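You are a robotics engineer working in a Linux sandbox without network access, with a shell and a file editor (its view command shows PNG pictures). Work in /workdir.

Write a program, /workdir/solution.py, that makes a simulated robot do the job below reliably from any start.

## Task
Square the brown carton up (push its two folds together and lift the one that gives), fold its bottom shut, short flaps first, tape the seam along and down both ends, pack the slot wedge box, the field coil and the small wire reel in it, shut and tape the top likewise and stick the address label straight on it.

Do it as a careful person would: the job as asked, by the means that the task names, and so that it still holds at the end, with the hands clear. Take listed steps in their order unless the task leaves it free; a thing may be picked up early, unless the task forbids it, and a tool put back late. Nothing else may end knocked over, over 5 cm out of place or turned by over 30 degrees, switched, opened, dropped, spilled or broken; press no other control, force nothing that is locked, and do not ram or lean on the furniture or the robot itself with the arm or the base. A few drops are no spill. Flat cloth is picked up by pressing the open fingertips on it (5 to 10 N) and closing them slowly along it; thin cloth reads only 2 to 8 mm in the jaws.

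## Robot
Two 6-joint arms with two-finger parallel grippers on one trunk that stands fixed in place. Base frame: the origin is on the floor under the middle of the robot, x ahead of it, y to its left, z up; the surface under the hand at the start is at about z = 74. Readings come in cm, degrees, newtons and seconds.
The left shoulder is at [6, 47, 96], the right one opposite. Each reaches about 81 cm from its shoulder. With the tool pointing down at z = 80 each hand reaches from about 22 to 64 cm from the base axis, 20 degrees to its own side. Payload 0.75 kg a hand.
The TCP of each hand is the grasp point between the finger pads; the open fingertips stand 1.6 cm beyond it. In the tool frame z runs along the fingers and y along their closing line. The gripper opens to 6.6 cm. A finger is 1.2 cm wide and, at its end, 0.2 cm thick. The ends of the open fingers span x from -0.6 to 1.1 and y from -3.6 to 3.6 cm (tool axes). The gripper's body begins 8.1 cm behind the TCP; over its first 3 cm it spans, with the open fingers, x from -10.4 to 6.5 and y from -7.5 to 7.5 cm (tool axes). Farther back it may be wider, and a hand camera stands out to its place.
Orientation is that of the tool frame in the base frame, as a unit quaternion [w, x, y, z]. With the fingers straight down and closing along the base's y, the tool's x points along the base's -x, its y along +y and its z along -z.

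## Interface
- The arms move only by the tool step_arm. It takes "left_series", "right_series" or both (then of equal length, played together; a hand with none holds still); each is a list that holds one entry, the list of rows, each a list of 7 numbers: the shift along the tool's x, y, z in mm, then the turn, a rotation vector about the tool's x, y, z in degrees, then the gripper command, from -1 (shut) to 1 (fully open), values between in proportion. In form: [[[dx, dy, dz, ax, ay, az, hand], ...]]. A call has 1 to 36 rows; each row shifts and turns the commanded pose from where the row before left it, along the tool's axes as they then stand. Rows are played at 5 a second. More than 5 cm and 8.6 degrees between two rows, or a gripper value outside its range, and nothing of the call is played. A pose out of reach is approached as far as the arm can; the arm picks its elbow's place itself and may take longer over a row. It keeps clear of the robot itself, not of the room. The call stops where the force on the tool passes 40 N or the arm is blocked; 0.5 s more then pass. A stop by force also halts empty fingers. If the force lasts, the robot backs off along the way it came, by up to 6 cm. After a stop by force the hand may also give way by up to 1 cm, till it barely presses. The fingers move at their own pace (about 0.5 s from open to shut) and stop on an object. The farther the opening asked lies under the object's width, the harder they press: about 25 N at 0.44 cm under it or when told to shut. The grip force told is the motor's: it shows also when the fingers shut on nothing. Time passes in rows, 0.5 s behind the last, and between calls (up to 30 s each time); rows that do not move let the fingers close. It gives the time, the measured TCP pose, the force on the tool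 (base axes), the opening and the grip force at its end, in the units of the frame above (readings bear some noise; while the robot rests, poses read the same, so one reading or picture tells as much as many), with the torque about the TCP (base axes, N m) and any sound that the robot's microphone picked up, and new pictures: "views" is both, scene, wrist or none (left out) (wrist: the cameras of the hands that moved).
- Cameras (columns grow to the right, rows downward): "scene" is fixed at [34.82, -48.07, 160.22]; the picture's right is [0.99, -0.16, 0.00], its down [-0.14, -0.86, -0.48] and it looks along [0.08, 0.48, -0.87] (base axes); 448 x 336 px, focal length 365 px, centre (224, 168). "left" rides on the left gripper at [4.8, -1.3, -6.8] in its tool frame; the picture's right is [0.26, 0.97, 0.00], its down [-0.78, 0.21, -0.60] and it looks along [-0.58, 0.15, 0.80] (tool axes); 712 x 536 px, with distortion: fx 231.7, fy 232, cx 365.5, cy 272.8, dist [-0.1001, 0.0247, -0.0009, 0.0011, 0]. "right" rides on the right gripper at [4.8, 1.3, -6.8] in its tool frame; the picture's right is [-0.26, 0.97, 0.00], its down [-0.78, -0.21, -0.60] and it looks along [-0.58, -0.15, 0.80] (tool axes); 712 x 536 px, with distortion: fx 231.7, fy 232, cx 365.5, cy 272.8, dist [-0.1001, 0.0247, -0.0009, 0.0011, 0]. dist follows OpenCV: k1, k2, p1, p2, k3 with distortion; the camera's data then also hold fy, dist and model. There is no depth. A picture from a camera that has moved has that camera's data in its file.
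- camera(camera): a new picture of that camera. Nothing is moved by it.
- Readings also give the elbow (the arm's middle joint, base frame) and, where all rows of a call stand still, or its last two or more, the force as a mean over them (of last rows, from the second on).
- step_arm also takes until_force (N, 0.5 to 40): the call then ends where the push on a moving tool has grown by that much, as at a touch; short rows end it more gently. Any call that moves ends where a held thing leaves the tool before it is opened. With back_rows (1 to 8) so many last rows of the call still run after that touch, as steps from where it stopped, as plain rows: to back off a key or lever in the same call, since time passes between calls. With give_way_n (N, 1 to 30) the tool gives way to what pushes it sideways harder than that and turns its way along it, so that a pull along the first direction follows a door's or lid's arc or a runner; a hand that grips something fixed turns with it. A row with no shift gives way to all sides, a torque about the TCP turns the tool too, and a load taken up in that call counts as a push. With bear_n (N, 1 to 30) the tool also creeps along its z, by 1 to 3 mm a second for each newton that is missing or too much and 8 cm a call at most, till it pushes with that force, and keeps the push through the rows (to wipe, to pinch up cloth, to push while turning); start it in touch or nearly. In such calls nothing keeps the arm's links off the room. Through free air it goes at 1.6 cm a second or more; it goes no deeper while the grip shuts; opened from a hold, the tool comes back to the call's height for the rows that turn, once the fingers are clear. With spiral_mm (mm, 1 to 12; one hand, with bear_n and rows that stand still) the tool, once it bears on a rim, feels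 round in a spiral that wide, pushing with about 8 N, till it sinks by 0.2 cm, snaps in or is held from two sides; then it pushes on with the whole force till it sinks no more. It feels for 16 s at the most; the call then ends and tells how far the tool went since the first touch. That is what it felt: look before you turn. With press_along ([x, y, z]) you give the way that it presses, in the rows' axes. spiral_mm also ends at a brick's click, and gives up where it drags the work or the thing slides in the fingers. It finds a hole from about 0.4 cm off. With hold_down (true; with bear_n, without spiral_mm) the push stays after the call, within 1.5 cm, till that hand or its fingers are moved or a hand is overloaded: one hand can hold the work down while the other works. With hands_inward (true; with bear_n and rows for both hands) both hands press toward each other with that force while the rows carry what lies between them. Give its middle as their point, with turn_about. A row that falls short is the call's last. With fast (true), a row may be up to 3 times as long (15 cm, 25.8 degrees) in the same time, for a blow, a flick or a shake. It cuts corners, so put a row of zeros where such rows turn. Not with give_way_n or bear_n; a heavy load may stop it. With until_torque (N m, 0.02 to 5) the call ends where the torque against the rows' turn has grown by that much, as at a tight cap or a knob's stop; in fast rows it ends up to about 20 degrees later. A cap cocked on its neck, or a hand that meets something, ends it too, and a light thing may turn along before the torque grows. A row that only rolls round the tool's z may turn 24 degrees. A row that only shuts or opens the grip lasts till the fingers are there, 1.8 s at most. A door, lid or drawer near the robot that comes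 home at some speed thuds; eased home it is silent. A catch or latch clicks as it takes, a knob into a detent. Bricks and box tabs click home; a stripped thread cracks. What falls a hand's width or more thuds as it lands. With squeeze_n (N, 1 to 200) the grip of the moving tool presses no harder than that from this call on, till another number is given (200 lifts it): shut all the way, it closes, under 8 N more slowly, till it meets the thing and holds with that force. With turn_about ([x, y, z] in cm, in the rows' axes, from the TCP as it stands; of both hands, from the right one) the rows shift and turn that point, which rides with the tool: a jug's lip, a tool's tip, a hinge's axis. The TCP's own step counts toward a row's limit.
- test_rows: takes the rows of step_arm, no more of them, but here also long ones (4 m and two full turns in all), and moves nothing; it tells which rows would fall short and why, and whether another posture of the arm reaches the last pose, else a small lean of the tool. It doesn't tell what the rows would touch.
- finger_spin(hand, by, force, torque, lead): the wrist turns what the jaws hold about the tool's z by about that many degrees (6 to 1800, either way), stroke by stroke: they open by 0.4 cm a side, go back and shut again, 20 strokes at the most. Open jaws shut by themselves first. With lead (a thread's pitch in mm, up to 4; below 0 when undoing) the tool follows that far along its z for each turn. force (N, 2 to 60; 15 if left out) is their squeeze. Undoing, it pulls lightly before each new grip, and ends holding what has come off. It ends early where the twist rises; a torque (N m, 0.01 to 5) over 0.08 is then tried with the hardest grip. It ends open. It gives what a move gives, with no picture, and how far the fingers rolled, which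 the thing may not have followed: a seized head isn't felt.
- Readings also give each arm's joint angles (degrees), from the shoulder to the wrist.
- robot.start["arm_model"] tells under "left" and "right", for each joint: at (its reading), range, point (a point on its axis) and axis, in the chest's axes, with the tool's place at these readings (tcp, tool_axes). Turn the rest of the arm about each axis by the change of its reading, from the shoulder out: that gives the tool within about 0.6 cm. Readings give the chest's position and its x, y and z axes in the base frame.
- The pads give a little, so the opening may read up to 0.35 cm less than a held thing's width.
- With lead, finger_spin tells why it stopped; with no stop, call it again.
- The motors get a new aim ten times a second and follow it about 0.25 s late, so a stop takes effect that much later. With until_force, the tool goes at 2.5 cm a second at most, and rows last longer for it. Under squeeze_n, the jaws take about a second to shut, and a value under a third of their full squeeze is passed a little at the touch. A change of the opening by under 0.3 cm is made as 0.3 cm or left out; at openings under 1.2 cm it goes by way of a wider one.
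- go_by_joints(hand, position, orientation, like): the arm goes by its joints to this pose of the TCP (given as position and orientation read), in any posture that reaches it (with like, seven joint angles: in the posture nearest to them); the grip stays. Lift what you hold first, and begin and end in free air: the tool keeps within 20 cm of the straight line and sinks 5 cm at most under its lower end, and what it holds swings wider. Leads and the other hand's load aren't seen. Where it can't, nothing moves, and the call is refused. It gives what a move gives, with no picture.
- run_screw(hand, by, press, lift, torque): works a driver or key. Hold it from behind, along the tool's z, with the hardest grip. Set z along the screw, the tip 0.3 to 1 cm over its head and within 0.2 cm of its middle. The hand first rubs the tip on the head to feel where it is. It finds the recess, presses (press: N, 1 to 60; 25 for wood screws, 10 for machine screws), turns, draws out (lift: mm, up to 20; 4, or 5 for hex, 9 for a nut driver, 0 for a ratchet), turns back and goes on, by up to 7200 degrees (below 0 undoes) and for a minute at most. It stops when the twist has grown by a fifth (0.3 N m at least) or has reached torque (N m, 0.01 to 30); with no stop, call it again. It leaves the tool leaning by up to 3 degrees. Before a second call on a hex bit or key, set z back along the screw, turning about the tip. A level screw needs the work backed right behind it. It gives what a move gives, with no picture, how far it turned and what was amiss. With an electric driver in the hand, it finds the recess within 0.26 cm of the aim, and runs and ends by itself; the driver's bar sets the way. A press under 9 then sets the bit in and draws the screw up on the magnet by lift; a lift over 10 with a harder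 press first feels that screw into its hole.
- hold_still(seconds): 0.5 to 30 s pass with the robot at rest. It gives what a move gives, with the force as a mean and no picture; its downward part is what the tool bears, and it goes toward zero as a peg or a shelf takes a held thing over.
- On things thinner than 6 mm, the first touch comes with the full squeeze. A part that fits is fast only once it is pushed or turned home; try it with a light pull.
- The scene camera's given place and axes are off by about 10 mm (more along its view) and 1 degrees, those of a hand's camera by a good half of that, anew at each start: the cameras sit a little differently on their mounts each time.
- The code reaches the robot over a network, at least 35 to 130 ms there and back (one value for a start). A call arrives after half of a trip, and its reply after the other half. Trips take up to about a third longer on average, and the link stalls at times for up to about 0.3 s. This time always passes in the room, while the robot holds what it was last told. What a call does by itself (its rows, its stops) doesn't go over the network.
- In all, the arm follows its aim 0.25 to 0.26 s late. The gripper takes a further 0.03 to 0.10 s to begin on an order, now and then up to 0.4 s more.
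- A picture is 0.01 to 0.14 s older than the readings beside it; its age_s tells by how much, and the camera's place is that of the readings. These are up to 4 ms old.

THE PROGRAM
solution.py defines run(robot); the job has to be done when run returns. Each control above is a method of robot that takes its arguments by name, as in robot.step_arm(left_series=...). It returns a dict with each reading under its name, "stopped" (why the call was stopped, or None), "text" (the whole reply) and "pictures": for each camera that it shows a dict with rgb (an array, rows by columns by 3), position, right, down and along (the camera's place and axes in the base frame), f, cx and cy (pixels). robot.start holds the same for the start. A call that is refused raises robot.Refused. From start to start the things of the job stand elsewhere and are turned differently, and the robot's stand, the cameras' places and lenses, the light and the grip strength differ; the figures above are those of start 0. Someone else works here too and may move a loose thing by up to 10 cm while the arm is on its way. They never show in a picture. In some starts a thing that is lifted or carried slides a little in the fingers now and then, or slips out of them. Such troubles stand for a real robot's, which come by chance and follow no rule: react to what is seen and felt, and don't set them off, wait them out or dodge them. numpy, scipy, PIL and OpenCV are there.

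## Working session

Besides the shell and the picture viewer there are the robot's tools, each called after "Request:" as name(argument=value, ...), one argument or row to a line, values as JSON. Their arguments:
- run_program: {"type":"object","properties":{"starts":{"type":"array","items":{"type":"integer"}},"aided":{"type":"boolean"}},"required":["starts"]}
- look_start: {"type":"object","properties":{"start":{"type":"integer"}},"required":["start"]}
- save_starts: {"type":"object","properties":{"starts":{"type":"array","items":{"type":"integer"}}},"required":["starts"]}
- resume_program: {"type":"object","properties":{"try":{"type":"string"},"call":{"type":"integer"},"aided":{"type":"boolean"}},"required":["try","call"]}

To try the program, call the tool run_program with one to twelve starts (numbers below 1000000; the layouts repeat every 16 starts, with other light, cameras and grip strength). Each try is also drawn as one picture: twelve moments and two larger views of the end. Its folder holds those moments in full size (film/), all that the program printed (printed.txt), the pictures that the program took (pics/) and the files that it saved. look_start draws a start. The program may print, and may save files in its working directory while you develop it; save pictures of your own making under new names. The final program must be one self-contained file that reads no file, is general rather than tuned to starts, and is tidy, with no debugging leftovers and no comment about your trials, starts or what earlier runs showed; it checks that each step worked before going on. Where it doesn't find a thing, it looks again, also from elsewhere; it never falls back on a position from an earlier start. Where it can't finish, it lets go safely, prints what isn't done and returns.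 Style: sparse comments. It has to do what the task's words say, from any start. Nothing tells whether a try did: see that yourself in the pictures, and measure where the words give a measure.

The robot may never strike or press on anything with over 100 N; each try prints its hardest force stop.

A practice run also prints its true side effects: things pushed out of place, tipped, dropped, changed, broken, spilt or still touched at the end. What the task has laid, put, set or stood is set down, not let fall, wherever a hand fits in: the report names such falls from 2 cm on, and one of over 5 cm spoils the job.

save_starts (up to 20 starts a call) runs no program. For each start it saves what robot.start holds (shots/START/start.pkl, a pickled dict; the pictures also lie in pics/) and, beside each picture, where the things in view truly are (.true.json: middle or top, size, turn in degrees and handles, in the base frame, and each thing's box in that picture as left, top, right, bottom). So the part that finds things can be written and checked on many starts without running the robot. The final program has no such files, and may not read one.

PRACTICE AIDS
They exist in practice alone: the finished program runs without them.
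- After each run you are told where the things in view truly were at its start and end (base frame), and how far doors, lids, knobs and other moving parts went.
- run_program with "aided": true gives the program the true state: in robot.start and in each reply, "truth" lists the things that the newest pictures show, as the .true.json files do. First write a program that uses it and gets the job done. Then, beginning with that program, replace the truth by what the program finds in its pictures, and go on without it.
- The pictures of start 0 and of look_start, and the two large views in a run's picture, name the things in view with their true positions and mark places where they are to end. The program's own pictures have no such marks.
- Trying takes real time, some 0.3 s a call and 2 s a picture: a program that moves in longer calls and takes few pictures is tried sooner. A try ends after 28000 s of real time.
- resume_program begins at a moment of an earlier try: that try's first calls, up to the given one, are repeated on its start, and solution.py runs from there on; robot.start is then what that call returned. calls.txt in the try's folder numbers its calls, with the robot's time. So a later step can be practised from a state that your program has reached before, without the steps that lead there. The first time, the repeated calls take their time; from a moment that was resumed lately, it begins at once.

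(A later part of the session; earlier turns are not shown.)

```bash
cd /workdir && cat vis.py
```

```text
from core import *
from copy import copy
from itertools import product

TABLE, LABEL_HEIGHT = 74.0, 81.5


def ramp(v, lo, hi):
    return np.clip((v - lo) / (hi - lo), 0, 1).astype(np.float32)


def tones(rgb):
    """Per pixel: warmth (red over blue), greenness and lightness, all logarithmic."""
    L = np.log(cv2.GaussianBlur(rgb.astype(np.float32), (0, 0), 0.7) + 6)
    return np.dstack([L[..., 0] - L[..., 2], L[..., 1] - (L[..., 0] + L[..., 2]) / 2, L.mean(2)])


def table_tone(view, tone, usual):
    """The table's tone in a view; once that camera's usual one is known, only its lightness is taken anew."""
    grid = np.stack(np.meshgrid(np.arange(24, 60, 0.5), np.arange(-55, 55, 0.5), [TABLE]), -1)[:, :, 0]
    s = view.sample(grid, tone).reshape(-1, 3)
    s = s[(s[:, 2] > np.log(75)) & (np.abs(s[:, 0] - 0.1) < 0.22)]
    if usual is None:
        usual = np.median(s, 0)
        for spread in (0.1, 0.05, 0.05):
            usual = np.median(s[np.linalg.norm(s[:, :2] - usual[:2], axis=1) < spread], 0)
    s = s[np.linalg.norm(s[:, :2] - usual[:2], axis=1) < 0.04]
    return vec(*usual[:2], np.median(s[:, 2])) if len(s) > 150 else usual


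COLOURS = {
    "card": lambda w, g, l: ramp(w, 0.12, 0.28) * ramp(g, -0.16, -0.1),
    "orange": lambda w, g, l: ramp(w, 0.2, 0.5) * ramp(g, -0.16, -0.1),
    "blue": lambda w, g, l: ramp(-w, 0.3, 0.5) * ramp(-g, -0.1, -0.05),
    "teal": lambda w, g, l: ramp(-w, 0.2, 0.5) * ramp(g, 0.02, 0.08) * ramp(-g, -0.3, -0.2),
    "green": lambda w, g, l: ramp(g, 0.17, 0.3),
    "cream": lambda w, g, l: ramp(w + 0.3 * l, 0.02, 0.11) * ramp(l, -0.2, -0.05) * ramp(-w, -0.35, -0.25),
    "white": lambda w, g, l: ramp(l - 1.5 * w, 0.08, 0.28) * ramp(w, -0.35, -0.22),
    "slate": lambda w, g, l: ramp(-l, 0.3, 0.6) * ramp(-w, -0.05, 0.05) * ramp(w, -0.55, -0.4),
    "dark": lambda w, g, l: ramp(-l, 0.55, 1.05),
    "coal": lambda w, g, l: ramp(-l, 0.45, 0.85) * ramp(w, -0.55, -0.38) * ramp(-w, -0.4, -0.2),
    "warm": lambda w, g, l: w,
    "none": lambda w, g, l: np.zeros_like(l),
    "hidden": lambda w, g, l: (((l < -0.75) & (w < 0.17) & (w > -0.4))
                               | ((l < -0.35) & (w < -0.07) & (w > -0.25))).astype(np.float32),
}


class Shot(View):
    """A view whose colours are taken against the table's and whose place a fit may correct."""

    def __init__(self, pic, white, effect, play, pivot=None):
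        super().__init__(pic)
        self.told, self.maps, self.effect, self.play = self.pose, {}, effect, play
        self.pivot = self.pose.p if pivot is None else pivot
        tone = tones(self.rgb)
        self.white = table_tone(self, tone, white)
        self.tone = tone - self.white
        self.correct(np.zeros(6))

    def correct(self, slip):
        self.slip, self.pose = np.array(slip, float), slipped(self.told, slip, self.pivot)

    def map(self, name):
        if name not in self.maps:
            self.maps[name] = COLOURS[name](*np.moveaxis(self.tone, 2, 0))
        return self.maps[name]

    def read(self, name, pixels, outside=0.0):
        uv = np.clip(pixels, -1e4, 1e4).astype(np.float32)
        return cv2.remap(self.map(name), uv[..., 0], uv[..., 1], cv2.INTER_LINEAR, borderValue=outside)


class Outline:
    """Points along the border that some faces of one colour have in a view."""

    def __init__(self, shot, faces, step):
        corners = np.concatenate(faces)
        a = np.arange(len(corners))
        starts = np.cumsum([0] + [len(f) for f in faces])
        b = np.concatenate([np.roll(a[i:j], -1) for i, j in zip(starts, starts[1:])])
        lengths = np.linalg.norm(corners[a] - corners[b], axis=1)
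        count = np.ceil(lengths / step + 1e-6).astype(int)
        self.a, self.b = np.repeat(a, count), np.repeat(b, count)
        self.t = np.concatenate([(np.arange(n) + 0.5) / n for n in count])[:, None]
        rim = shot.project(self.points(faces, self.t - 0.5 / np.repeat(count, count)[:, None]))
        mask = np.zeros(shot.rgb.shape[:2], np.uint8)
        for i, j in zip(starts, starts[1:]):
            ring = rim[(self.a >= i) & (self.a < j)]
            cv2.fillPoly(mask, [np.int32(np.clip(ring, -3000, 3000) * 8)], 255, shift=3)
        points = self.points(faces)
        uv = shot.project(points)
        along = shot.project(self.points(faces, self.t + 0.01)) - uv
        normal = along[:, ::-1] * (1, -1) / (np.linalg.norm(along, axis=1, keepdims=True) + 1e-9)
        probe = np.float32(np.clip(uv[:, None] + normal[:, None] * vec(-2.5, 2.5)[:, None], -1e4, 1e4))
        one, other = cv2.remap(mask, probe[..., 0], probe[..., 1], cv2.INTER_NEAREST).T > 0
        depth = (shot.pose.inv() @ points)[:, 2]
        keep = (one != other) & (depth > 2) & np.all((uv > 5) & (uv < vec(*mask.shape[::-1]) - 6), 1)
        self.normal = (normal * np.where(one, 1, -1)[:, None])[keep]
        self.a, self.b, self.t, self.uv = self.a[keep], self.b[keep], self.t[keep], uv[keep]
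        self.share = np.repeat(lengths / count / step, count)[keep]
        self.scale = shot.K[0, 0] / np.linalg.norm(points[keep] - shot.pose.p, axis=1)

    def points(self, faces, t=None):
        corners, t = np.concatenate(faces), self.t if t is None else t
        return corners[self.a] * (1 - t) + corners[self.b] * t

    def match(self, shot, colour, reach, hidden):
        """Pixels from each point to the colour's edge, whether one was found, and whether it could be seen."""
        w, most = 3, int(min(60, reach * self.scale.max())) + 2
        line = self.uv[:, None] + self.normal[:, None] * np.arange(-most - w + 0.5, most + w + 3)[:, None]
        total = np.pad(np.cumsum(shot.read(colour, line), 1), ((0, 0), (1, 0)))
        blind = np.pad(np.cumsum(shot.read(hidden, line, 1.0), 1), ((0, 0), (1, 0)))
        at = np.arange(w, 2 * most + w + 1)
        off = (at - most - w) / (reach * self.scale[:, None] + 2)
        step = (2 * total[:, at] - total[:, at - w] - total[:, at + w]) / w
        step[(blind[:, at + w + 3] - blind[:, at] > 2.5) | (np.abs(off) > 1)] = 0
        rows, best = np.arange(len(line)), np.argmax(step - 0.3 * off ** 2, 1)
        shift = best - most - w + total[rows, best + 2 * w] - total[rows, best]
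        found = step[rows, best] > 0.5
        return shift, found, found | (blind[:, most + 2 * w + 3] - blind[:, most] < 2.5)


def search(shots, model, values, radius, turns, cell):
    """The place (values[:3]: x, y, turn) within radius where the model's outline fits the views best."""
    grid = np.stack(np.meshgrid(*[np.arange(-int(radius / cell), radius / cell + 0.01) * cell] * 2, [0]), -1).reshape(-1, 3)
    best = (-np.inf, values)
    for turn in turns:
        tried = values + np.eye(len(values))[2] * turn
        score = -0.02 * np.linalg.norm(grid, axis=1) ** 2 / radius - 0.005 * abs(turn)
        for shot, (faces, colour, hidden) in product(shots, model(tried)):
            line = Outline(shot, faces, 2 * cell)
            if len(line.t):
                uv = shot.project(line.points(faces) + grid[:, None])
                gap = line.normal * (0.8 * cell * line.scale[:, None] + 1)
                clear = 1 - np.maximum(shot.read(hidden, uv - gap, 1.0), shot.read(hidden, uv + gap, 1.0))
                edge = shot.read(colour, uv - gap) - shot.read(colour, uv + gap)
                score = score + (clear * (edge - 0.2)) @ line.share
        if score.max() > best[0]:
            best = (score.max(), tried + np.pad(grid[score.argmax(), :2], (0, len(values) - 2)))
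    return best


def align(shot, model, values):
    """Shift a view whose place is still doubtful so that the model lies on what it shows."""
    seen = search([shot], model, values, 6, range(-8, 9, 4), 0.7)[1]
    pose = placed(values) @ placed(seen).inv() @ shot.pose
    Q = pose.R @ shot.told.R.T
    shot.correct(np.r_[pose.p - shot.pivot - Q @ (shot.told.p - shot.pivot), rotvec(Q)])


def refine(shots, model, values, expected, doubt, slips, spread, reach):
    """Fit the model's values and the views' slips to the edges, both drawn toward what is expected of them."""
    values, free = np.array(values, float), np.flatnonzero(doubt)
    prior = block_diag(np.diag(np.array(doubt, float)[free] ** -2), np.linalg.inv(spread))
    for reach in np.geomspace(reach, 0.45, 4 + int(2 * reach)):
        parts = model(values)
        nudged = [model(values + 0.05 * np.eye(len(values))[i]) for i in free]
        rows, misses, grades = [np.zeros((0, len(prior)))], [np.zeros(0)], []
        for k, shot in enumerate(shots):
            good = visible = 0
            for j, (faces, colour, hidden) in enumerate(parts):
                line = Outline(shot, faces, 0.6)
                if not len(line.t):
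                    continue
                shift, found, seen = line.match(shot, colour, reach, hidden)
                across = lambda points: ((shot.project(points) - line.uv) * line.normal).sum(1) / 0.05
                J, points, slip = np.zeros((len(shift), len(prior))), line.points(faces), shot.slip
                for i, other in enumerate(nudged):
                    J[:, i] = across(line.points(other[j][0]))
                for i in range(6):
                    shot.correct(slip + 0.05 * np.eye(6)[i])
                    J[:, len(free) + 6 * k + i] = across(points)
                shot.correct(slip)
                noise = 0.25 * line.scale + 1.2
                rows.append((J / noise[:, None])[found])
                misses.append((shift / noise)[found])
                good, visible = good + (found & (np.abs(shift) < 1.3 * noise)).sum(), visible + seen.sum()
            grades.append((good, visible))
        J, miss, step = np.vstack(rows), np.concatenate(misses), np.zeros(len(prior))
        pull = np.concatenate([(expected - values)[free], slips - np.concatenate([s.slip for s in shots])])
        for soft in (4 * reach, 2 * reach, 1.3 * reach, 1.3 * reach):
            trust = 1 / (1 + ((miss - J @ step) / soft) ** 2)
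            known = J.T @ (J * trust[:, None]) + prior
            step = np.linalg.solve(known, J.T @ (miss * trust) + prior @ pull)
        values[free] += step[:len(free)]
        for k, shot in enumerate(shots):
            shot.correct(shot.slip + step[len(free) + 6 * k:][:6])
    return values, np.array(grades), np.linalg.inv(known)[len(free):, len(free):]


class Fit:
    """A model laid on some shots. Kept, it also teaches the calibration."""

    def __init__(self, errors, shots, model, values, doubt, expected=None, reach=2.0):
        self.errors, self.shots = errors, shots
        self.effect = np.vstack([s.effect for s in shots])
        self.slips = self.effect @ errors.mean
        self.spread = self.effect @ errors.spread @ self.effect.T + np.diag(np.concatenate([s.play for s in shots]) ** 2)
        self.values, self.grades, self.left = refine(shots, model, values, values if expected is None else expected,
                                                     doubt, self.slips, self.spread, reach)
        self.change = np.concatenate([s.slip for s in shots]) - self.slips
        self.surprise = self.change @ np.linalg.solve(self.spread, self.change)
        self.count = self.grades[:, 0].sum()
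        self.grade = self.count / max(self.grades[:, 1].sum(), 1)

    def keep(self):
        gain = self.errors.spread @ self.effect.T @ np.linalg.inv(self.spread)
        self.errors.mean = self.errors.mean + gain @ self.change
        self.errors.spread = self.errors.spread - gain @ (self.spread - self.left) @ gain.T
        return self.values


# ---------------------------------------------------------------- shapes

LONG, WIDE, HIGH, FLAP = 10.67, 7.67, 5.06, 7.6


def placed(values, z=0.0):
    return Pose((values[0], values[1], z), rot(Z, values[2]))


def cuboid(lo, hi):
    c = np.array([[x, y, z] for x in (lo[0], hi[0]) for y in (lo[1], hi[1]) for z in (lo[2], hi[2])])
    return [c[list(i)] for i in ((0, 1, 3, 2), (4, 5, 7, 6), (0, 1, 5, 4), (2, 3, 7, 6), (0, 2, 6, 4), (1, 3, 7, 5))]


def tube(skew, upper, lower):
    """Faces of the carton about its middle: x along it, z through it. Flaps (+x, +y, -x, -y): degrees inward."""
    long, wide = 10.5 * X + 0.3 * rot(Z, -skew)[:, 0], 7.5 * rot(Z, -skew)[:, 1] + 0.3 * Y
    ring = [long - wide, long + wide, wide - long, -long - wide]
    faces = []
    for i in range(4):
        a, b, high = ring[i], ring[(i + 1) % 4], HIGH if i % 2 else HIGH - 0.38
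        faces.append(np.array([a - high * Z, b - high * Z, b + high * Z, a + high * Z]))
        along = unit(b - a)
        a, b = a + 0.45 * along, b - 0.45 * along
        for up, angles in ((Z, upper), (-Z, lower)):
            out = FLAP * (cos(angles[i]) * up + sin(angles[i]) * np.cross(Z, along))
            faces.append(np.array([a, b, b + out, a + out]) + high * up)
    return faces


def fingers(pose, width):
    faces = []
    for s in (-1, 1):
        tip, root = [[vec(0.3 + x * (0.56 + 0.23 * d), s * (width / 2 + y * d), 1.6 - d)
                      for x, y in ((-1, 0.06), (1, 0.06), (1, 0.39), (-1, 0.39))] for d in (0.01, 3)]
        faces += [pose @ np.array([tip[i - 1], tip[i], root[i], root[i - 1]]) for i in range(4)]
    return lambda v: [(faces, "dark", "none")]


def flat_carton(v):
    """Its x runs from the right fold to the left one."""
    panels = ((18, -3, 0.1, 0.1, 12.7), (-3, -18, 0.1, 0.7, 12.35), (18, 3, 0.7, 1.25, 12.35), (3, -18, 1.25, 1.25, 12.7))
    return [([placed(v, TABLE) @ [[a, -w, low], [a, w, low], [b, w, high], [b, -w, high]]
              for a, b, low, high, w in panels], "card", "hidden")]


def lying_carton(v, lower=0):
    """Values: the middle and turn of the wall it lies on, and the skew. The end toward the robot is open."""
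    frame = placed(v, TABLE + 0.35) @ Pose(7.5 * vec(sin(v[3]), 0, cos(v[3])), rot(X, -90))
    return [([frame @ f for f in tube(-v[3], [0] * 4, [lower] * 4)], "card", "hidden")]


def standing_carton(v, lower=0):
    """Values: x, y, turn, skew and the four upper flaps."""
    frame = placed(v, TABLE + HIGH + (0.15 if lower else FLAP + 0.05))
    return [([frame @ f for f in tube(v[3], v[4:8], [lower] * 4)], "card", "hidden")]


def disc(x, y, z, radius):
    a = np.radians(np.arange(0, 360, 20))
    return np.column_stack([x + radius * np.cos(a), y + radius * np.sin(a), np.full(len(a), z)])


def drum(x, y, low, high, radius):
    a, b = disc(x, y, low, radius), disc(x, y, high, radius)
    return [a, b] + [np.array([a[i - 1], a[i], b[i], b[i - 1]]) for i in range(len(a))]


def plate(x0, x1, y0, y1, z):
    return np.array([[x0, y0, z], [x1, y0, z], [x1, y1, z], [x0, y1, z]])


def posed(frame, *parts):
    return [([frame @ f for f in faces], colour, hidden) for faces, colour, hidden in parts]


def board(v):
    return posed(placed(v, TABLE), ([plate(-8.7, 8.7, -9.15, 9.15, 0.5)], "teal", "hidden"))


def feeder(v):
    """About the middle of its label, x from the label's free end toward the feeder's back."""
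    return posed(placed(v, LABEL_HEIGHT), ([plate(-5, 5, -3, 3, 0)], "white", "none"),
                 (cuboid((-2, -6, -7.5), (9.2, 6, -0.1)), "slate", "white"))


def gun_at(frame):
    """Its x runs toward the nose, its z along the roll's axle."""
    return posed(frame, (drum(3.55, 0.88, -2.3, 2.2, 5.4), "orange", "hidden"),
                 ([disc(3.55, 0.88, 2.3, 3.6)], "blue", "hidden"),
                 (cuboid((-15, -2.62, -1.35), (-2.6, -0.72, 1.35)), "blue", "hidden"))


def lying_gun(v):
    return gun_at(placed(v, TABLE + 2.9))


def wedge_box(v, floor):
    return posed(placed(v, floor + 3), ([plate(-4.25, 4.25, -2.1, -0.95, 0)], "green", "hidden"),
                 ([plate(-4.25, 4.25, -0.95, 2.1, 0)], "white", "hidden"))


def coil(v, floor):
    top = disc(0, 0, 0, 0.9) @ rot(Z, 10)
    return posed(placed(v, floor + 3.2), ([top + np.sign(top.round(3)) * (1.7, 1.2, 0)], "cream", "hidden"))


def reel(v, floor):
    return posed(placed(v, floor + 3.8), ([disc(0, 0, 0, 2.6)], "coal", "none"),
                 ([plate(-1.4, 1.4, -0.5, 0.5, 0)], "white", "none"))


def label_at(frame):
    return posed(frame, ([plate(-5, 5, -3, 3, 0)], "white", "hidden"))


# ---------------------------------------------------------------- looking

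class Eyes(Rig):
    def __init__(self, robot):
        super().__init__(robot)
        self.white = {}

    def shot(self, camera, pic=None):
        pic = pic or self.robot.camera(camera=camera)["pictures"][camera]
        if camera == "scene":
            shot = Shot(pic, self.white.get(camera), np.eye(6, 42), np.full(6, 0.02))
        else:
            hand = self.read(camera)
            effect = self.errors.on_camera(camera, hand, vec(*pic["position"]))
            shot = Shot(pic, self.white.get(camera), effect + self.errors.on_tool(camera, self.joints(camera)),
                        vec(0.15, 0.15, 0.15, 0.35, 0.35, 0.35), hand.p)
        self.white.setdefault(camera, shot.white)
        shot.correct(shot.effect @ self.errors.mean)
        return shot

    def shots(self, *cameras):
        return [self.shot(c) for c in cameras]

    def learn_mount(self, hand, shot):
        """Where the open fingers show tells how the camera sits on the hand."""
        view = copy(shot)
        view.effect, view.play = self.errors.on_camera(hand, self.read(hand), shot.told.p), np.full(6, 0.12)
        view.correct(view.effect @ self.errors.mean)
        fit = Fit(self.errors, [view], fingers(self.read(hand), self.width(hand)), np.zeros(1), [0], reach=1.5)
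        if fit.grade > 0.6 and fit.surprise < 20:
            fit.keep()

    def find(self, shots, model, guesses, doubt, radius, turns=(0,), cell=0.7, least=0.6):
        """The model's values as the shots show them, or None."""
        for shot in shots:
            shot.correct(shot.effect @ self.errors.mean)
        rough = [s for s in shots if np.trace(s.effect @ self.errors.spread @ s.effect.T) > 12]
        values = max((search([s for s in shots if s not in rough] or shots, model, guess, radius, turns, cell)
                      for guess in np.atleast_2d(np.array(guesses, float))), key=lambda found: found[0])[1]
        for shot in rough:
            align(shot, model, values)
        fit = Fit(self.errors, shots, model, values, doubt, reach=2.5 * cell)
        self.report(fit, model)
        if fit.grade < least or fit.count < 15:
            return None
        return fit.keep() if fit.grade > 0.75 and fit.surprise < 8 + 7 * len(shots) else fit.values

    def report(self, fit, model):
        pass
```

```bash
cd /workdir && sed -n 1,330p job.py
```

```text
from vis import *

EYE = {h: Pose((4.8, -1.3 * side(h), -6.8)) for h in HANDS}
WORK = vec(35.5, -4, 147)
ROLLER = vec(14.15, -5.05, 0)
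# name, model, height, grip's place along it, and the fingertips' place in the carton
GOODS = (("the slot wedge box", wedge_box, 3.0, -0.8, (3.2, 3.0)),
         ("the field coil", coil, 3.2, 0.5, (-3.0, 3.0)),
         ("the small wire reel", reel, 3.8, 0.0, (-1.8, -3.5)))


def tip_at(point, R):
    return Pose(point - R @ TIP, R)


def pointing(z, camera):
    """Tool axes with the fingers along z and the camera on that side."""
    return tool(z, np.cross(unit(z), camera))


def leaning(R, toward, degrees):
    return rot(np.cross(Z, toward), degrees) @ R


def downward(closing, lean_x=0, lean_y=0):
    return rot(X, -lean_y) @ rot(Y, lean_x) @ tool(-Z, closing)


def seeing(hand, eye, target, up=Z):
    """The tool pose that puts the camera at eye, with the target in the clear part of its picture."""
    R = pointing(np.subtract(target, eye), up) @ rot(Y, 8)
    return Pose(eye - R @ EYE[hand].p, R)


def each(make):
    return {h: make(h) for h in HANDS}


def series(steps):
    return each(lambda h: [step[h] for step in steps])


def raised(poses, cm):
    return {h: pose + cm * Z for h, pose in poses.items()}


def offset(v):
    return Pose(v[:3], from_rotvec(v[3:6]))


GRIP = Pose((-6, -1.67, 0), pointing(rot(Y, -45) @ -Z, X))


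class Job(Eyes):
    lower = 0

    def need(self, found, what):
        if found is None:
            raise Failed(what + " was not found")
        return found

    def rise(self, height, *hands):
        low = {h: self.aim(h).pushing(0 * Z) for h in hands or HANDS if self.aim(h).p[2] < height - 0.5}
        if low:
            self.go(speed=16, **{h: pose + (height - pose.p[2]) * Z for h, pose in low.items()})

    def park(self, *hands):
        self.travel(**{h: Pose((32, 30 * side(h), 103), rot(Z, -25 * side(h)) @ DOWN) for h in hands})

    def land(self, **poses):
        """Go on down from these poses until each hand stands on something; gives the hands' heights."""
        hands = list(poses)
        self.move(speed=3, **poses)
        for _ in range(7):
            before = {h: self.at(h).p[2] for h in poses}
            poses = {h: pose - 0.3 * Z for h, pose in poses.items()}
            self.move(speed=3, **poses)
            poses = {h: pose for h, pose in poses.items() if before[h] - self.at(h).p[2] > 0.12}
            if not poses:
                break
        return {h: self.touching(h).p[2] for h in hands}

    def overlook(self, target, hands, turn=0):
        """Bring the hands' cameras to where they look down on the target from their own sides."""
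        self.rise(min(target[2] + 20, 101), *hands)
        ways = {h: rot(Z, side(h) * turn) @ unit((shoulder(h) - target) * (1, 1, 0)) for h in hands}
        self.travel(**{h: seeing(h, target + 18 * way + 23 * Z, target, way) for h, way in ways.items()})

    def look(self, what, hands, height, model, guesses, doubt, radius=10, turns=range(-18, 19, 6), cell=1.0, least=0.6):
        """Find a thing from where the hands are, else from elsewhere."""
        for turn in (0, -35, None):
            found = self.find(self.shots("scene", *hands), model, guesses, doubt, radius, turns, cell, least)
            if found is not None or turn is None:
                return self.need(found, what)
            self.overlook(vec(*np.atleast_2d(guesses)[0, :2], height), hands, turn)
            radius, turns = 14, range(-90, 90, 8)

    def approach(self, hover, look, grip):
        """Go to the poses that hover gives and look from there, until the thing is where it was thought to be."""
        for _ in range(4):
            self.travel(grip=grip, **hover())
            look()
            gaps = np.array([self.at(h).gap(pose) for h, pose in hover().items()])
            if np.all(gaps < (3, 14)):
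                return
        raise Failed("a thing did not stay in its place")

    # ------------------------------------------------------------ the first look

    def survey(self):
        for camera in ("scene",) + HANDS:
            shot = self.shot(camera, self.robot.start["pictures"][camera])
            if camera in HANDS:
                self.learn_mount(camera, shot)
        self.flat, seen, turns = vec(43, 0, 90), [], range(-42, 43, 6)
        for eye, target, up in ((vec(30, 30, 110), vec(42, 12, 74), -X), (vec(38, 14, 108), vec(45, 14, 74), vec(-1, 0.6, 0))):
            mirror = lambda h, p: p * (1, side(h), 1)
            self.travel(**each(lambda h: seeing(h, mirror(h, eye), mirror(h, target), mirror(h, up))))
            seen += self.shots("scene", *HANDS)
            for hand, shot in zip(HANDS, seen[-2:]):
                self.learn_mount(hand, shot)
            self.flat = self.need(self.find(seen[-3:], flat_carton, self.flat, (3, 3, 10), 13, turns, 1.0), "the carton")

        def locate(what, hand, model, guess, turns=turns):
            found = self.find(seen[1 + HANDS.index(hand)::3], model, guess, (3, 3, 10), 13, turns, 0.7)
            return self.look(what, [hand], TABLE + 3, model, guess, (3, 3, 10), 13, turns, 0.7) if found is None else found

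        self.board = locate("the board", "left", board, (46, 32, 0))
        self.feeder = locate("the label feeder", "right", feeder, (35, -32, 0))
        self.gun = locate("the tape gun", "right", lying_gun, (56, -39, 90))
        self.goods = {name: locate(name, "left", lambda v: model(v, TABLE + 0.6), self.board - (0, 0, 90), (-10, 0, 10))
                      for name, model, *_ in GOODS}

    # ------------------------------------------------------------ squaring up

    def see_flat(self):
        self.flat = self.need(self.find(self.shots("scene", *HANDS), flat_carton, self.flat, (3, 3, 10), 11, range(-24, 25, 4), 1.0),
                              "the carton")

    def make_room(self):
        left = (placed(self.board) @ plate(-9.5, 9.5, -9, 9, 0))[:, 1].min() - 18
        right = (placed(self.feeder) @ plate(-2.6, 9.2, -6, 6, 0))[:, 1].max() + 18
        goal = vec(42.5, left - np.clip(0.4 * (left - right) - 1.2, 1.7, 4), 90)

        def press(v, height, force=0):
            return each(lambda h: tip_at(placed(v, TABLE) @ vec(12.5 * side(h), 2, 1.0 - 0.15 * side(h) + height),
                                         leaning(tool(-Z, placed(v).R[:, 0]), side(h) * Y, 5)).pushing(-force * Z))

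        for attempt in range(4):
            self.travel(grip=-1, **press(self.flat, 13))
            self.see_flat()
            if attempt == 3 or np.all(np.abs(self.flat - goal) < (1.5, 0.45, 3)):
                break
            self.go(**press(self.flat, 2.5))
            self.move(speed=6, **series([press(self.flat, 0), press(self.flat, 0, 7)]))
            self.move(speed=6, spin=15, **series([press(self.flat + t * (goal - self.flat), 0, 7) for t in (0.33, 0.66, 1)]))
            self.go(**series([press(goal, 0), press(goal, 4)]))
            self.flat = goal

    def finger(self, x, z, lean, push=(0, 0), offset=0.0):
        """A hand closing along the carton, its tip x along and z above the middle of the wall it lies on."""
        frame = placed(self.lying, TABLE)
        R = leaning(tool(-Z, frame.R[:, 0]), frame.R[:, 0], lean)
        return (tip_at(frame @ vec(x, 1.5, z), R) + offset * R[:, 1]).pushing(frame.R @ vec(push[0], 0, push[1]))

    def push_folds(self, raise_left, raise_right):
        """Push the folds together at the height of their hinges, lift the right one and take it far past square."""
        self.lying = vec(*(placed(self.flat) @ vec(7.5, 0, 0))[:2], self.flat[2], -88)
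        u = placed(self.lying).R[:, 0]

        def lifter(angle, force=0):
            push = force * max(cos(angle), -0.1), -force * sin(angle)
            return self.finger(-10.5 - 15 * cos(angle), 15 * sin(angle) - 0.5, -9 - 0.18 * (angle - 2), push, 3.3)

        home = dict(left=self.finger(10.7, 0.1, 33), right=lifter(2))
        apart = lambda gap, left, right: dict(left=home["left"] + gap * u + left * Z, right=home["right"] - gap * u + right * Z)
        self.go(**each(lambda h: [(apart(0.7, 10, 10)[h], -side(h)), apart(0.7, 1.5, 1.5)[h]]))
        table = self.land(**apart(0.7, 0.2, 0.3))
        heights = table["left"] - home["left"].p[2] + raise_left, table["right"] - home["right"].p[2] + raise_right
        self.move(speed=2, **apart(0.7, *heights))
        self.move(speed=3, **each(lambda h: apart(0, *heights)[h].pushing(-side(h) * 6 * u)), rest=1)
        stop, shift = self.touching("left"), self.touching("right").p - home["right"].p
        self.note("touched %.2f %.2f table %.2f %.2f" % (*[self.at(h).p[2] - table[h] for h in HANDS], *[table[h] - home[h].p[2] for h in HANDS]))

        def both(angle, force):
            return dict(left=stop.pushing(-force * cos(angle) * u), right=lifter(angle, force) + shift)

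        self.move(speed=3, **series([both(2, 10), both(8, 10)]), rest=1)
        self.note("10N")
        self.move(speed=3, **series([both(8, 14), both(8, 17), both(8, 21), both(13, 21)]))
        self.note("lifted")
        self.move(speed=6, **series([both(25, 12), both(42, 9)]))
        self.note("42")
        if sum(side(h) * (self.at(h).p - self.aim(h).p) @ u for h in HANDS) > 1.5:
            self.move(speed=7, **series([both(33, 3), both(24, 0)]))
            self.go(left=[stop.pushing(0 * Z) + 0.5 * u + Z, stop.back(6).pushing(0 * Z)],
                    right=[lifter(a) + shift - 2 * u + z * Z for a, z in ((14, 0), (4, 0.5), (4, 9))])
            return

        def guard(angle, height, lean):
            """The left hand climbs the rising wall, so that it can stay until the wall is upright."""
            return self.finger(11.15 - height * cos(angle) / sin(angle), 0.1 + height, lean) + (stop.p - home["left"].p)

        self.move(speed=7, **series([both(55, 9), both(66, 9)]))
        self.move(speed=6, left=[guard(75, 1.0, 35), guard(85, 2.4, 42), guard(95, 3.2, 47)],
                  right=[lifter(a, 10) + shift for a in (75, 85, 95)])
        self.note("95")
        self.go(left=[guard(95, 3.2, 47).back(7) + u, self.finger(23, 21, 25)])
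        self.note("alone")
        self.move(speed=6, right=[lifter(a, f) + shift for a, f in ((104, 10), (114, 9), (125, 8), (137, 8))], rest=15)
        self.note("135")
        self.go(speed=7, right=[lifter(a) + shift + (135 - a) / 40 * Z for a in (126, 114, 102, 90)] + [lifter(85) + 9 * Z])

    def see_lying(self, skews=None, overlook=True):
        if overlook:
            self.rise(98)
            self.travel(grip=0.4, **each(lambda h: seeing(h, vec(25, self.lying[1] + side(h) * 12 - 3, 104), vec(*self.lying[:2], 80), -X)))
        guesses = [np.r_[self.lying[:3], skew] for skew in skews or self.lying[3:]]
        self.lying = self.look("the carton", HANDS, TABLE + 8, lambda v: lying_carton(v, self.lower), guesses, (3, 3, 10, 12))

    def square_up(self):
        for raises in ((0.17, 0.83), (0.1, 0.7), (0.25, 0.95), (0.17, 0.8)):
            self.push_folds(*raises)
            self.see_lying((-88, -70, -50, -35, -20, -5, 10))
            if self.lying[3] > -30:
                return
            self.flat = vec(*(placed(self.lying) @ vec(-7.5, 0, 0))[:2], self.lying[2])
            self.make_room()
        raise Failed("the carton did not open")

    # ------------------------------------------------------------ moving the open carton

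    @property
    def top(self):
        """The frame in the plane of the upper seam, x along it."""
        return placed(self.box, TABLE + 2 * HIGH + 0.15 + (0.15 if self.lower else FLAP + 0.05))

    def see_box(self, flaps=None, hands=HANDS):
        guess = self.box if flaps is None else np.r_[self.box[:4], flaps]
        self.box = self.look("the carton", hands, self.top.p[2], lambda v: standing_carton(v, self.lower), guess,
                             (3, 3, 10, 5, 15, 15, 15, 15))

    def stand_up(self):
        """Take the lying carton by the short flaps at its near end and stand it on the other end."""
        def pinch(frame, depth, skew=0):
            R = pointing(rot(Y, 33) @ X, -Z)
            return each(lambda h: frame @ Pose((depth - 12.2, side(h) * LONG + 2 * sin(skew), 2), R))

        def lying():
            skew = self.lying[3]
            return Pose(placed(self.lying, TABLE + 0.35) @ (7.5 * vec(sin(skew), 0, cos(skew))), rot(Z, self.lying[2] - 90))

        self.travel(grip=0.4, **raised(pinch(lying(), -2.5), 10))
        self.approach(lambda: pinch(lying(), -2.5, self.lying[3]), lambda: self.see_lying(overlook=False), 0.4)
        start, half = lying(), HIGH + (0.2 if self.lower else FLAP + 0.05)
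        goal = Pose((33.5, 0, 0), rot(Y, 90))
        self.move(speed=6, **pinch(start, 1.3, self.lying[3]))
        self.move(left=-1, right=-1, rest=3)

        def carried(t, lift=1.5):
            frame = start.toward(goal, t)
            frame.p[2] = TABLE + lift + 7.85 * cos(90 * t) + half * sin(90 * t)
            return pinch(frame, 1.3)

        self.move(speed=8, spin=25, **series([carried(t / 5) for t in range(6)] + [carried(1, 0)]))
        self.note("upright")
        self.move(left=0.4, right=0.4, rest=2)
        self.go(**each(lambda h: self.aim(h).turned(Y, -20) + 6 * Z))
        self.box = vec(*goal.p[:2], 90, -self.lying[3], 0, 0, 0, 0)

    def on_long_flaps(self, height, out=0.0, top=None):
        def hand(h):
            across = WIDE + out - 5.9 * np.tan(np.radians(self.box[6 + side(h)]))
            return (top or self.top) @ Pose((side(h) * 4, -side(h) * across, height), downward(-Y, side(h) * 15))
        return each(hand)

    def set_in_place(self):
        """Carry it by its long flaps to where the tape gun reaches both ends."""
        for attempt in range(3):
            self.approach(lambda: self.on_long_flaps(12.5), self.see_box, 0.2)
            if np.all(np.abs(self.box[:3] - WORK) < (1.5, 2, 5)):
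                return
            start, goal = self.top, placed(WORK, self.top.p[2])
            self.go(speed=7, **series([self.on_long_flaps(10), self.on_long_flaps(5.9)]))
            self.move(left=-1, right=-1, rest=3)
            way = [self.on_long_flaps(6.9, top=start.toward(goal, t / 3)) for t in range(4)]
            self.move(speed=8, spin=20, **series(way + [self.on_long_flaps(5.9, top=goal)]))
            self.box[:3] = WORK
            self.move(left=0.2, right=0.2, rest=2)
            self.go(**self.on_long_flaps(12.5))
        raise Failed("the carton could not be set in place")

    def spread(self):
        """Bend the long flaps outward, to make room for the hand."""
        self.go(speed=7, **each(lambda h: (self.on_long_flaps(5.9)[h], -0.1)))
        self.box[[5, 7]] = 0
        self.move(speed=6, **series([self.on_long_flaps(5.9, out) for out in (1.5, 4.8)]))
        self.go(speed=8, **series([self.on_long_flaps(5.9, 1.6), self.on_long_flaps(13, 2.4)]))
        self.box[[5, 7]] = -18

    def turn_over(self):
        """Clamped by its end walls, above its middle, the carton swings round and is laid on its side."""
        def clamp(frame, out, force=0):
            def hand(h):
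                inward, slope = -side(h) * Y, 53 + 3 * side(h)
                R = pointing(inward * cos(slope) - Z * sin(slope), Z) @ rot(Z, side(h) * 90)
                return (frame @ Pose(-(10.8 + out) * inward - 1.6 * R[:, 2], R)).pushing(frame.R @ inward * force)
            return each(hand)

        def start():
            return Pose(self.top @ vec(0, 3.2, -5.4), rot(Z, self.box[2] - 90) @ rot(Y, -45))

        self.approach(lambda: raised(clamp(start(), 5), 7), self.see_box, -1)
        self.go(tol=0.3, **clamp(start(), 3))
        self.move(speed=3, **clamp(start(), 0.9, 8), rest=1)

        def carried(t, lift=1.2):
            middle = start().p + t * (vec(44, 1, 0) - start().p)
            middle[2] = TABLE + lift + 10.6 * sin(90 * t) + 12.5 * cos(90 * t)
            return Pose(middle, rot(Z, (self.box[2] - 90) * (1 - t ** 1.5)) @ rot(Y, 90 * t - 45))

        self.move(speed=8, spin=20, **series([clamp(carried(t / 8), 0.9 - 0.09 * t, 8 + 0.4 * t) for t in range(9)]))
        self.note("hanging")
        self.move(speed=5, **series([clamp(carried(1, -0.3), 0.2, 11), clamp(carried(1, 0), 2.5)]))
        self.go(**raised(clamp(carried(1, 0), 5), 9))
        self.lying, self.lower = vec(44, 1, 90, 0), 90
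        self.see_lying()

    # ------------------------------------------------------------ folding
```

```bash
cd /workdir && sed -n 331,800p job.py
```

```text
    def fold_short_flaps(self):
        """Each open hand pushes a flap in with one finger, then pinches it against the wall to crease it."""
        def hands(along, height, width=6.6, lean=0, force=0):
            def hand(h):
                pose = self.top @ tip_at(vec(side(h) * (along + width / 2), 0, height), downward(X, 0, -side(h) * lean))
                return pose.pushing(self.top.R @ vec(-side(h) * force, 0, -force))
            return each(hand)

        def pushed(angle):
            return hands(10.15 - 4.9 * sin(angle) + 0.9 * cos(angle), 4.9 * cos(angle) + 0.3 * sin(angle) - 0.4,
                         lean=8 * max(0, 1 - angle / 60), force=1.5 * min(1, angle / 20))

        self.approach(lambda: hands(13, 9.5, lean=14), self.see_box, 1)
        self.go(tol=0.3, **hands(13, 4.5, lean=8))
        self.move(speed=7, **series([pushed(a) for a in (8, 20, 33, 45, 58, 70, 83, 95)] + [hands(5.3, -3.6)]))
        self.note("in")
        for width, along in ((4, 7.2), (2.3, 8.6), (1.0, 9.7)):
            self.move(speed=4, rest=1, **each(lambda h: (hands(along, -3.6, width)[h], grip_for(width))))
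        self.note("creased")
        self.move(rest=1, **each(lambda h: (hands(5.3, -3.4)[h], 1)))
        self.go(**hands(5.5, 9))
        self.box[[3, 4, 6]] = 0, 90, 90

    def fold_long_flaps(self):
        def pushed(angle, out=0.0):
            def hand(h):
                inward = vec(0, side(h) * cos(angle), -sin(angle))
                point = vec(0, -side(h) * (7.4 - 5.2 * sin(angle)), 5.2 * cos(angle) - 0.2) - (0.6 + out) * inward
                force = 0 if out else 4 * np.clip(angle / 30, 0, 1) + 3 * (angle > 85)
                return (self.top @ tip_at(point, downward(X, 0, -side(h) * 32))).pushing(self.top.R @ inward * force)
            return each(hand)

        first = min(self.box[5], self.box[7], 0)
        self.approach(lambda: raised(pushed(first, 2.5), 5), self.see_box, 1)
        self.go(tol=0.3, **pushed(first, 2))
        self.move(speed=7, **series([pushed(a) for a in np.linspace(first + 8, 97, 9)]))
        self.note("long")
        self.go(speed=8, **series([pushed(70, 0.5), pushed(45, 2.5), pushed(35, 9)]))
        self.box[[5, 7]] = 46
        self.see_box()

    def fold(self):
        self.fold_short_flaps()
        self.fold_long_flaps()
        if min(self.box[5], self.box[7]) < 25:
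            raise Failed("the long flaps did not fold")

    # ------------------------------------------------------------ taping

    def gun_grip(self):
        """The grip on the lying gun, rolled about the handle if the arm is too short for it."""
        frame = placed(self.gun, TABLE + 2.9)
        for roll in range(0, 30, 3):
            pose = frame @ GRIP.turned(X, -roll)
            if np.linalg.norm(pose.back(20).p - shoulder("right")) < 58.5:
                break
        return pose

    def take_gun(self):
        def see():
            self.gun = self.look("the tape gun", ["right"], TABLE + 3, lying_gun, self.gun, (3, 3, 10), 11, cell=0.7)

        self.approach(lambda: dict(right=self.gun_grip() + 11 * Z), see, 0.5)
        grip = self.gun_grip()
        self.go(right=grip + 3 * Z, tol=0.3)
        self.go(right=grip, speed=5, tol=0.3)
        self.move(right=-1, rest=3)
        self.hold_gun(GRIP)
        self.move(right=grip + 8 * Z, speed=6)
        self.go(right=grip + 20 * Z)
        if self.width("right") < 1.5:
            raise Failed("the tape gun was not gripped")

    def hold_gun(self, held):
        self.held, self.load["right"] = held, (4.5, held.inv() @ vec(2, 0, 0), held.inv() @ ROLLER)

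    def rolling(self, along, height, tilt, push=0, press=0):
        """The right hand, with the gun's roller there in the seam's frame and its handle tilted forward."""
        nose = -vec(sin(tilt), 0, cos(tilt))
        R = np.column_stack([nose, np.cross(Y, nose), Y])
        return (self.top @ Pose(vec(along, 0, height) - R @ ROLLER, R) @ self.held).pushing(self.top.R @ vec(push, 0, -press))

    def see_gun_in_hand(self):
        gun = self.at("right") @ self.held.inv()
        shots = self.shots("scene", *HANDS)
        model = lambda v: gun_at(gun @ offset(v))
        fit = Fit(self.errors, shots, model, np.zeros(6), (0.7, 0.7, 0.7, 3, 4, 3))
        self.report(fit, model)

    def tape(self):
        def astride(height, force=0):
            return (self.top @ tip_at(vec(3, 0, height), downward(-Y, 35))).pushing(-force * Z)

        def beside(height, force=0, across=-4.8):
            return (self.top @ tip_at(vec(-1, across, height), downward(X, 0, -35))).pushing(-force * Z)

        def bear(pose, force):
            R = self.aim("right").toward(pose, 0.5).R
            self.move(right=pose, speed=5, bear_n=force, press_along=[float(v) for v in R.T @ -Z])
            self.note("bear", "left")

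        G = self.rolling
        self.rise(self.top.p[2] + 10)
        self.take_gun()
        self.travel(grip=1, left=astride(9))
        self.move(left=[astride(4, 1), astride(2, 3), astride(0.5, 8), astride(0, 14)], speed=6)
        self.travel(right=G(-18, 4, 0), speed=14)
        self.box[4:] = 90
        self.see_gun_in_hand()
        self.note("start", "left")
        self.go(right=[G(-15, 0, 0), G(-14, -5.5, 0)], tol=0.4)
        self.move(speed=5, right=[G(-11.7, -5.5, 0), G(-11.7, -5.5, 0, 7)])
        self.note("wall", "left")
        self.move(speed=5, right=[G(-11.7, 0, 0, 7), G(-11.5, 2, 0, 4), G(-10.3, 3, 0, 2), G(-8, 2.8, 0, 1), G(-7.5, 1.2, 0, 1, 7)])
        self.note("landed", "left")
        bear(G(-4, 1.2, 5, 0, 7), 3)
        self.go(left=[astride(0), astride(0).back(5), astride(0).back(5) - 12 * self.top.R[:, 1]])
        self.travel(left=beside(4, across=-9))
        bear(G(6, 1.2, 42, 0, 7), 2)
        self.go(left=beside(3))
        self.move(left=[beside(0.3, 3), beside(0, 14)], speed=6)
        bear(G(9, 1.2, 45, 0, 7), 2)
        self.move(speed=5, right=G(13.3, 1.2, 48, 0, 7))
        self.learn("right", gain=1)
        self.go(right=G(13.8, -0.3, 56))
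        self.note("beyond")
        self.move(speed=5, right=[G(11.3, -0.3, 56, -8), G(11.3, -4.6, 56, -8)])
        self.note("down")
        self.move(speed=5, right=[G(11.3, -4.6, 38, -8), G(11.3, -4.6, 26, -8)])
        self.note("cut")
        self.move(speed=5, right=G(14.3, -4, 35))
        self.go(right=[G(14.3, 8, 20), G(-5, 12, 0) - 12 * Y])
        self.go(left=[beside(0), beside(5, across=-9)])
        self.travel(left=seeing("left", self.top @ vec(20, -16, 6), self.top @ vec(9, 0, -2)))
        self.put_gun_back()
        self.travel(right=seeing("right", self.top @ vec(-22, 7, 9), self.top @ vec(-10.5, 0, -1)))
        self.see_box()
        self.rise(self.top.p[2] + 12)

    def put_gun_back(self):
        grip = self.gun_grip()
        self.travel(right=grip + 16 * Z, speed=14)
        self.go(right=grip + 4 * Z, tol=0.3)
        self.move(right=grip, speed=5)
        self.move(right=0.5, rest=2)
        self.load["right"] = None
        self.go(right=[grip + 3 * Z, grip + 18 * Z])
        self.note("put back")

    # ------------------------------------------------------------ packing

    def pack(self):
        self.spread()
        self.park("right")
        for good in GOODS:
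            self.pack_one(*good)

    def pack_one(self, name, model, height, along, place):
        def grip():
            v = self.goods[name]
            way = rot(Z, 90 + wrap(v[2] - 90, 180))[:, 0]
            return tip_at(vec(v[0], v[1], TABLE + 0.6 + height - 1.8) - along * -way, leaning(pointing(-Z, way), way, 25))

        def see():
            self.goods[name] = self.look(name, ["left"], TABLE + 3, lambda v: model(v, TABLE + 0.6), self.goods[name],
                                         (3, 3, 10), 11, cell=0.5)

        def release():
            R = downward(-Y, 25, 15) if model is reel else downward(-X, -8 * np.sign(place[0]), -25)
            return placed(self.box, TABLE) @ tip_at(vec(*place, height - 0.3), R)

        self.approach(lambda: dict(left=grip() + 10 * Z), see, 1)
        self.go(left=grip() + 4 * Z, tol=0.3)
        self.go(left=grip(), speed=6)
        self.move(left=-1, rest=3)
        self.go(left=grip() + 20 * Z)
        width = self.width("left")
        if width < 3:
            raise Failed(name + " was not gripped")
        self.approach(lambda: dict(left=release() + 19 * Z), lambda: self.see_box(hands=["left"]), None)
        self.go(left=release() + 15 * Z, tol=0.3)
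        self.move(left=release(), speed=8)
        self.note("release")
        self.move(left=grip_for(width + 1.2), rest=2)
        self.go(left=release() + 19 * Z)
        self.note("packed", "left", "scene")

    # ------------------------------------------------------------ the label

    def label(self):
        def pinch(pitch, turn=0):
            return tip_at(vec(-3.4, 0, 0), rot(Z, turn) @ pointing(rot(Y, pitch) @ X, -Y))

        def grip():
            return placed(self.feeder, LABEL_HEIGHT) @ pinch(47, np.clip(-5 - 0.4 * self.feeder[2], -18, 0))

        def see():
            self.feeder = self.look("the label", ["right"], LABEL_HEIGHT, feeder, self.feeder, (3, 3, 10), 11, cell=0.7)

        def dab(along, height, force=0):
            return (self.top @ tip_at(vec(along - 1.5, 2.5, height), downward(X, 15, -36))).pushing(-force * Z)

        self.overlook(vec(*self.feeder[:2], LABEL_HEIGHT - 6), ["right"], 70)
        see()
        self.travel(right=grip().back(3) + 8 * Z, grip=grip_for(3.6))
        self.go(right=grip().back(3), tol=0.3)
        self.go(right=grip(), speed=4)
        self.move(right=-1, rest=3)
        way = placed(self.feeder).R[:, 0]
        self.go(right=[grip() - way + 2.5 * Z, grip() - way + 6 * Z, grip() + 14 * Z], speed=6)
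        self.note("peeled", "scene", "right")
        laid = self.top @ Pose((-1.5, 2.5, 0), rot(Z, 180))
        self.overlook(laid.p, ["left"], -50)
        self.travel(right=laid @ pinch(25) + 8 * Z)
        hanging = self.at("right") @ pinch(-9).inv()
        model = lambda v: label_at(hanging @ offset(v))
        fit = Fit(self.errors, self.shots("scene", "left"), model, np.zeros(6), (1, 1.5, 1, 8, 10, 15), reach=3)
        self.report(fit, model)
        seen = hanging @ offset(fit.values)
        end = seen @ vec(-3.4, 0, 0)
        hand = self.at("right").turned(Z, wrap(heading(laid.R[:, 0]) - heading(seen.R[:, 0])), end) + (laid @ vec(-3.4, 0, 0) - end)
        self.go(right=hand + 7 * Z, tol=0.3)
        self.note("aligned", "scene", "left")
        self.move(right=hand + 0.8 * Z, speed=4)
        self.travel(left=dab(-1.8, 9), grip=grip_for(2.5))
        self.go(left=dab(-1.8, 3), tol=0.3)
        self.move(left=[dab(-1.8, 0.3, 3), dab(-1.8, 0, 12)], speed=4)
        self.note("pressed", "scene", "left")
        self.move(right=grip_for(1.4), rest=2)
        tip, back = hand @ TIP, self.top.R[:, 0]
        out = lambda cm, up: hand.turned(laid.R[:, 1], 4 * cm, tip) + cm * back + up * Z
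        self.move(right=[out(1, 0.8), out(2.2, 0.8), out(3.5, 0.8)], speed=3)
        self.go(right=out(4.5, 9))
        self.park("right")
        for before, along in ((-1.8, 1.0), (1.0, 3.4)):
            self.go(left=[dab(before, 2.5), dab(along, 2.5)])
            self.move(left=[dab(along, 0.3, 3), dab(along, 0, 9)], speed=5)
        self.go(left=dab(along, 10))
        self.note("done", "scene", "left")
        self.park("left")

    def note(self, text, *cams):
        pass
```

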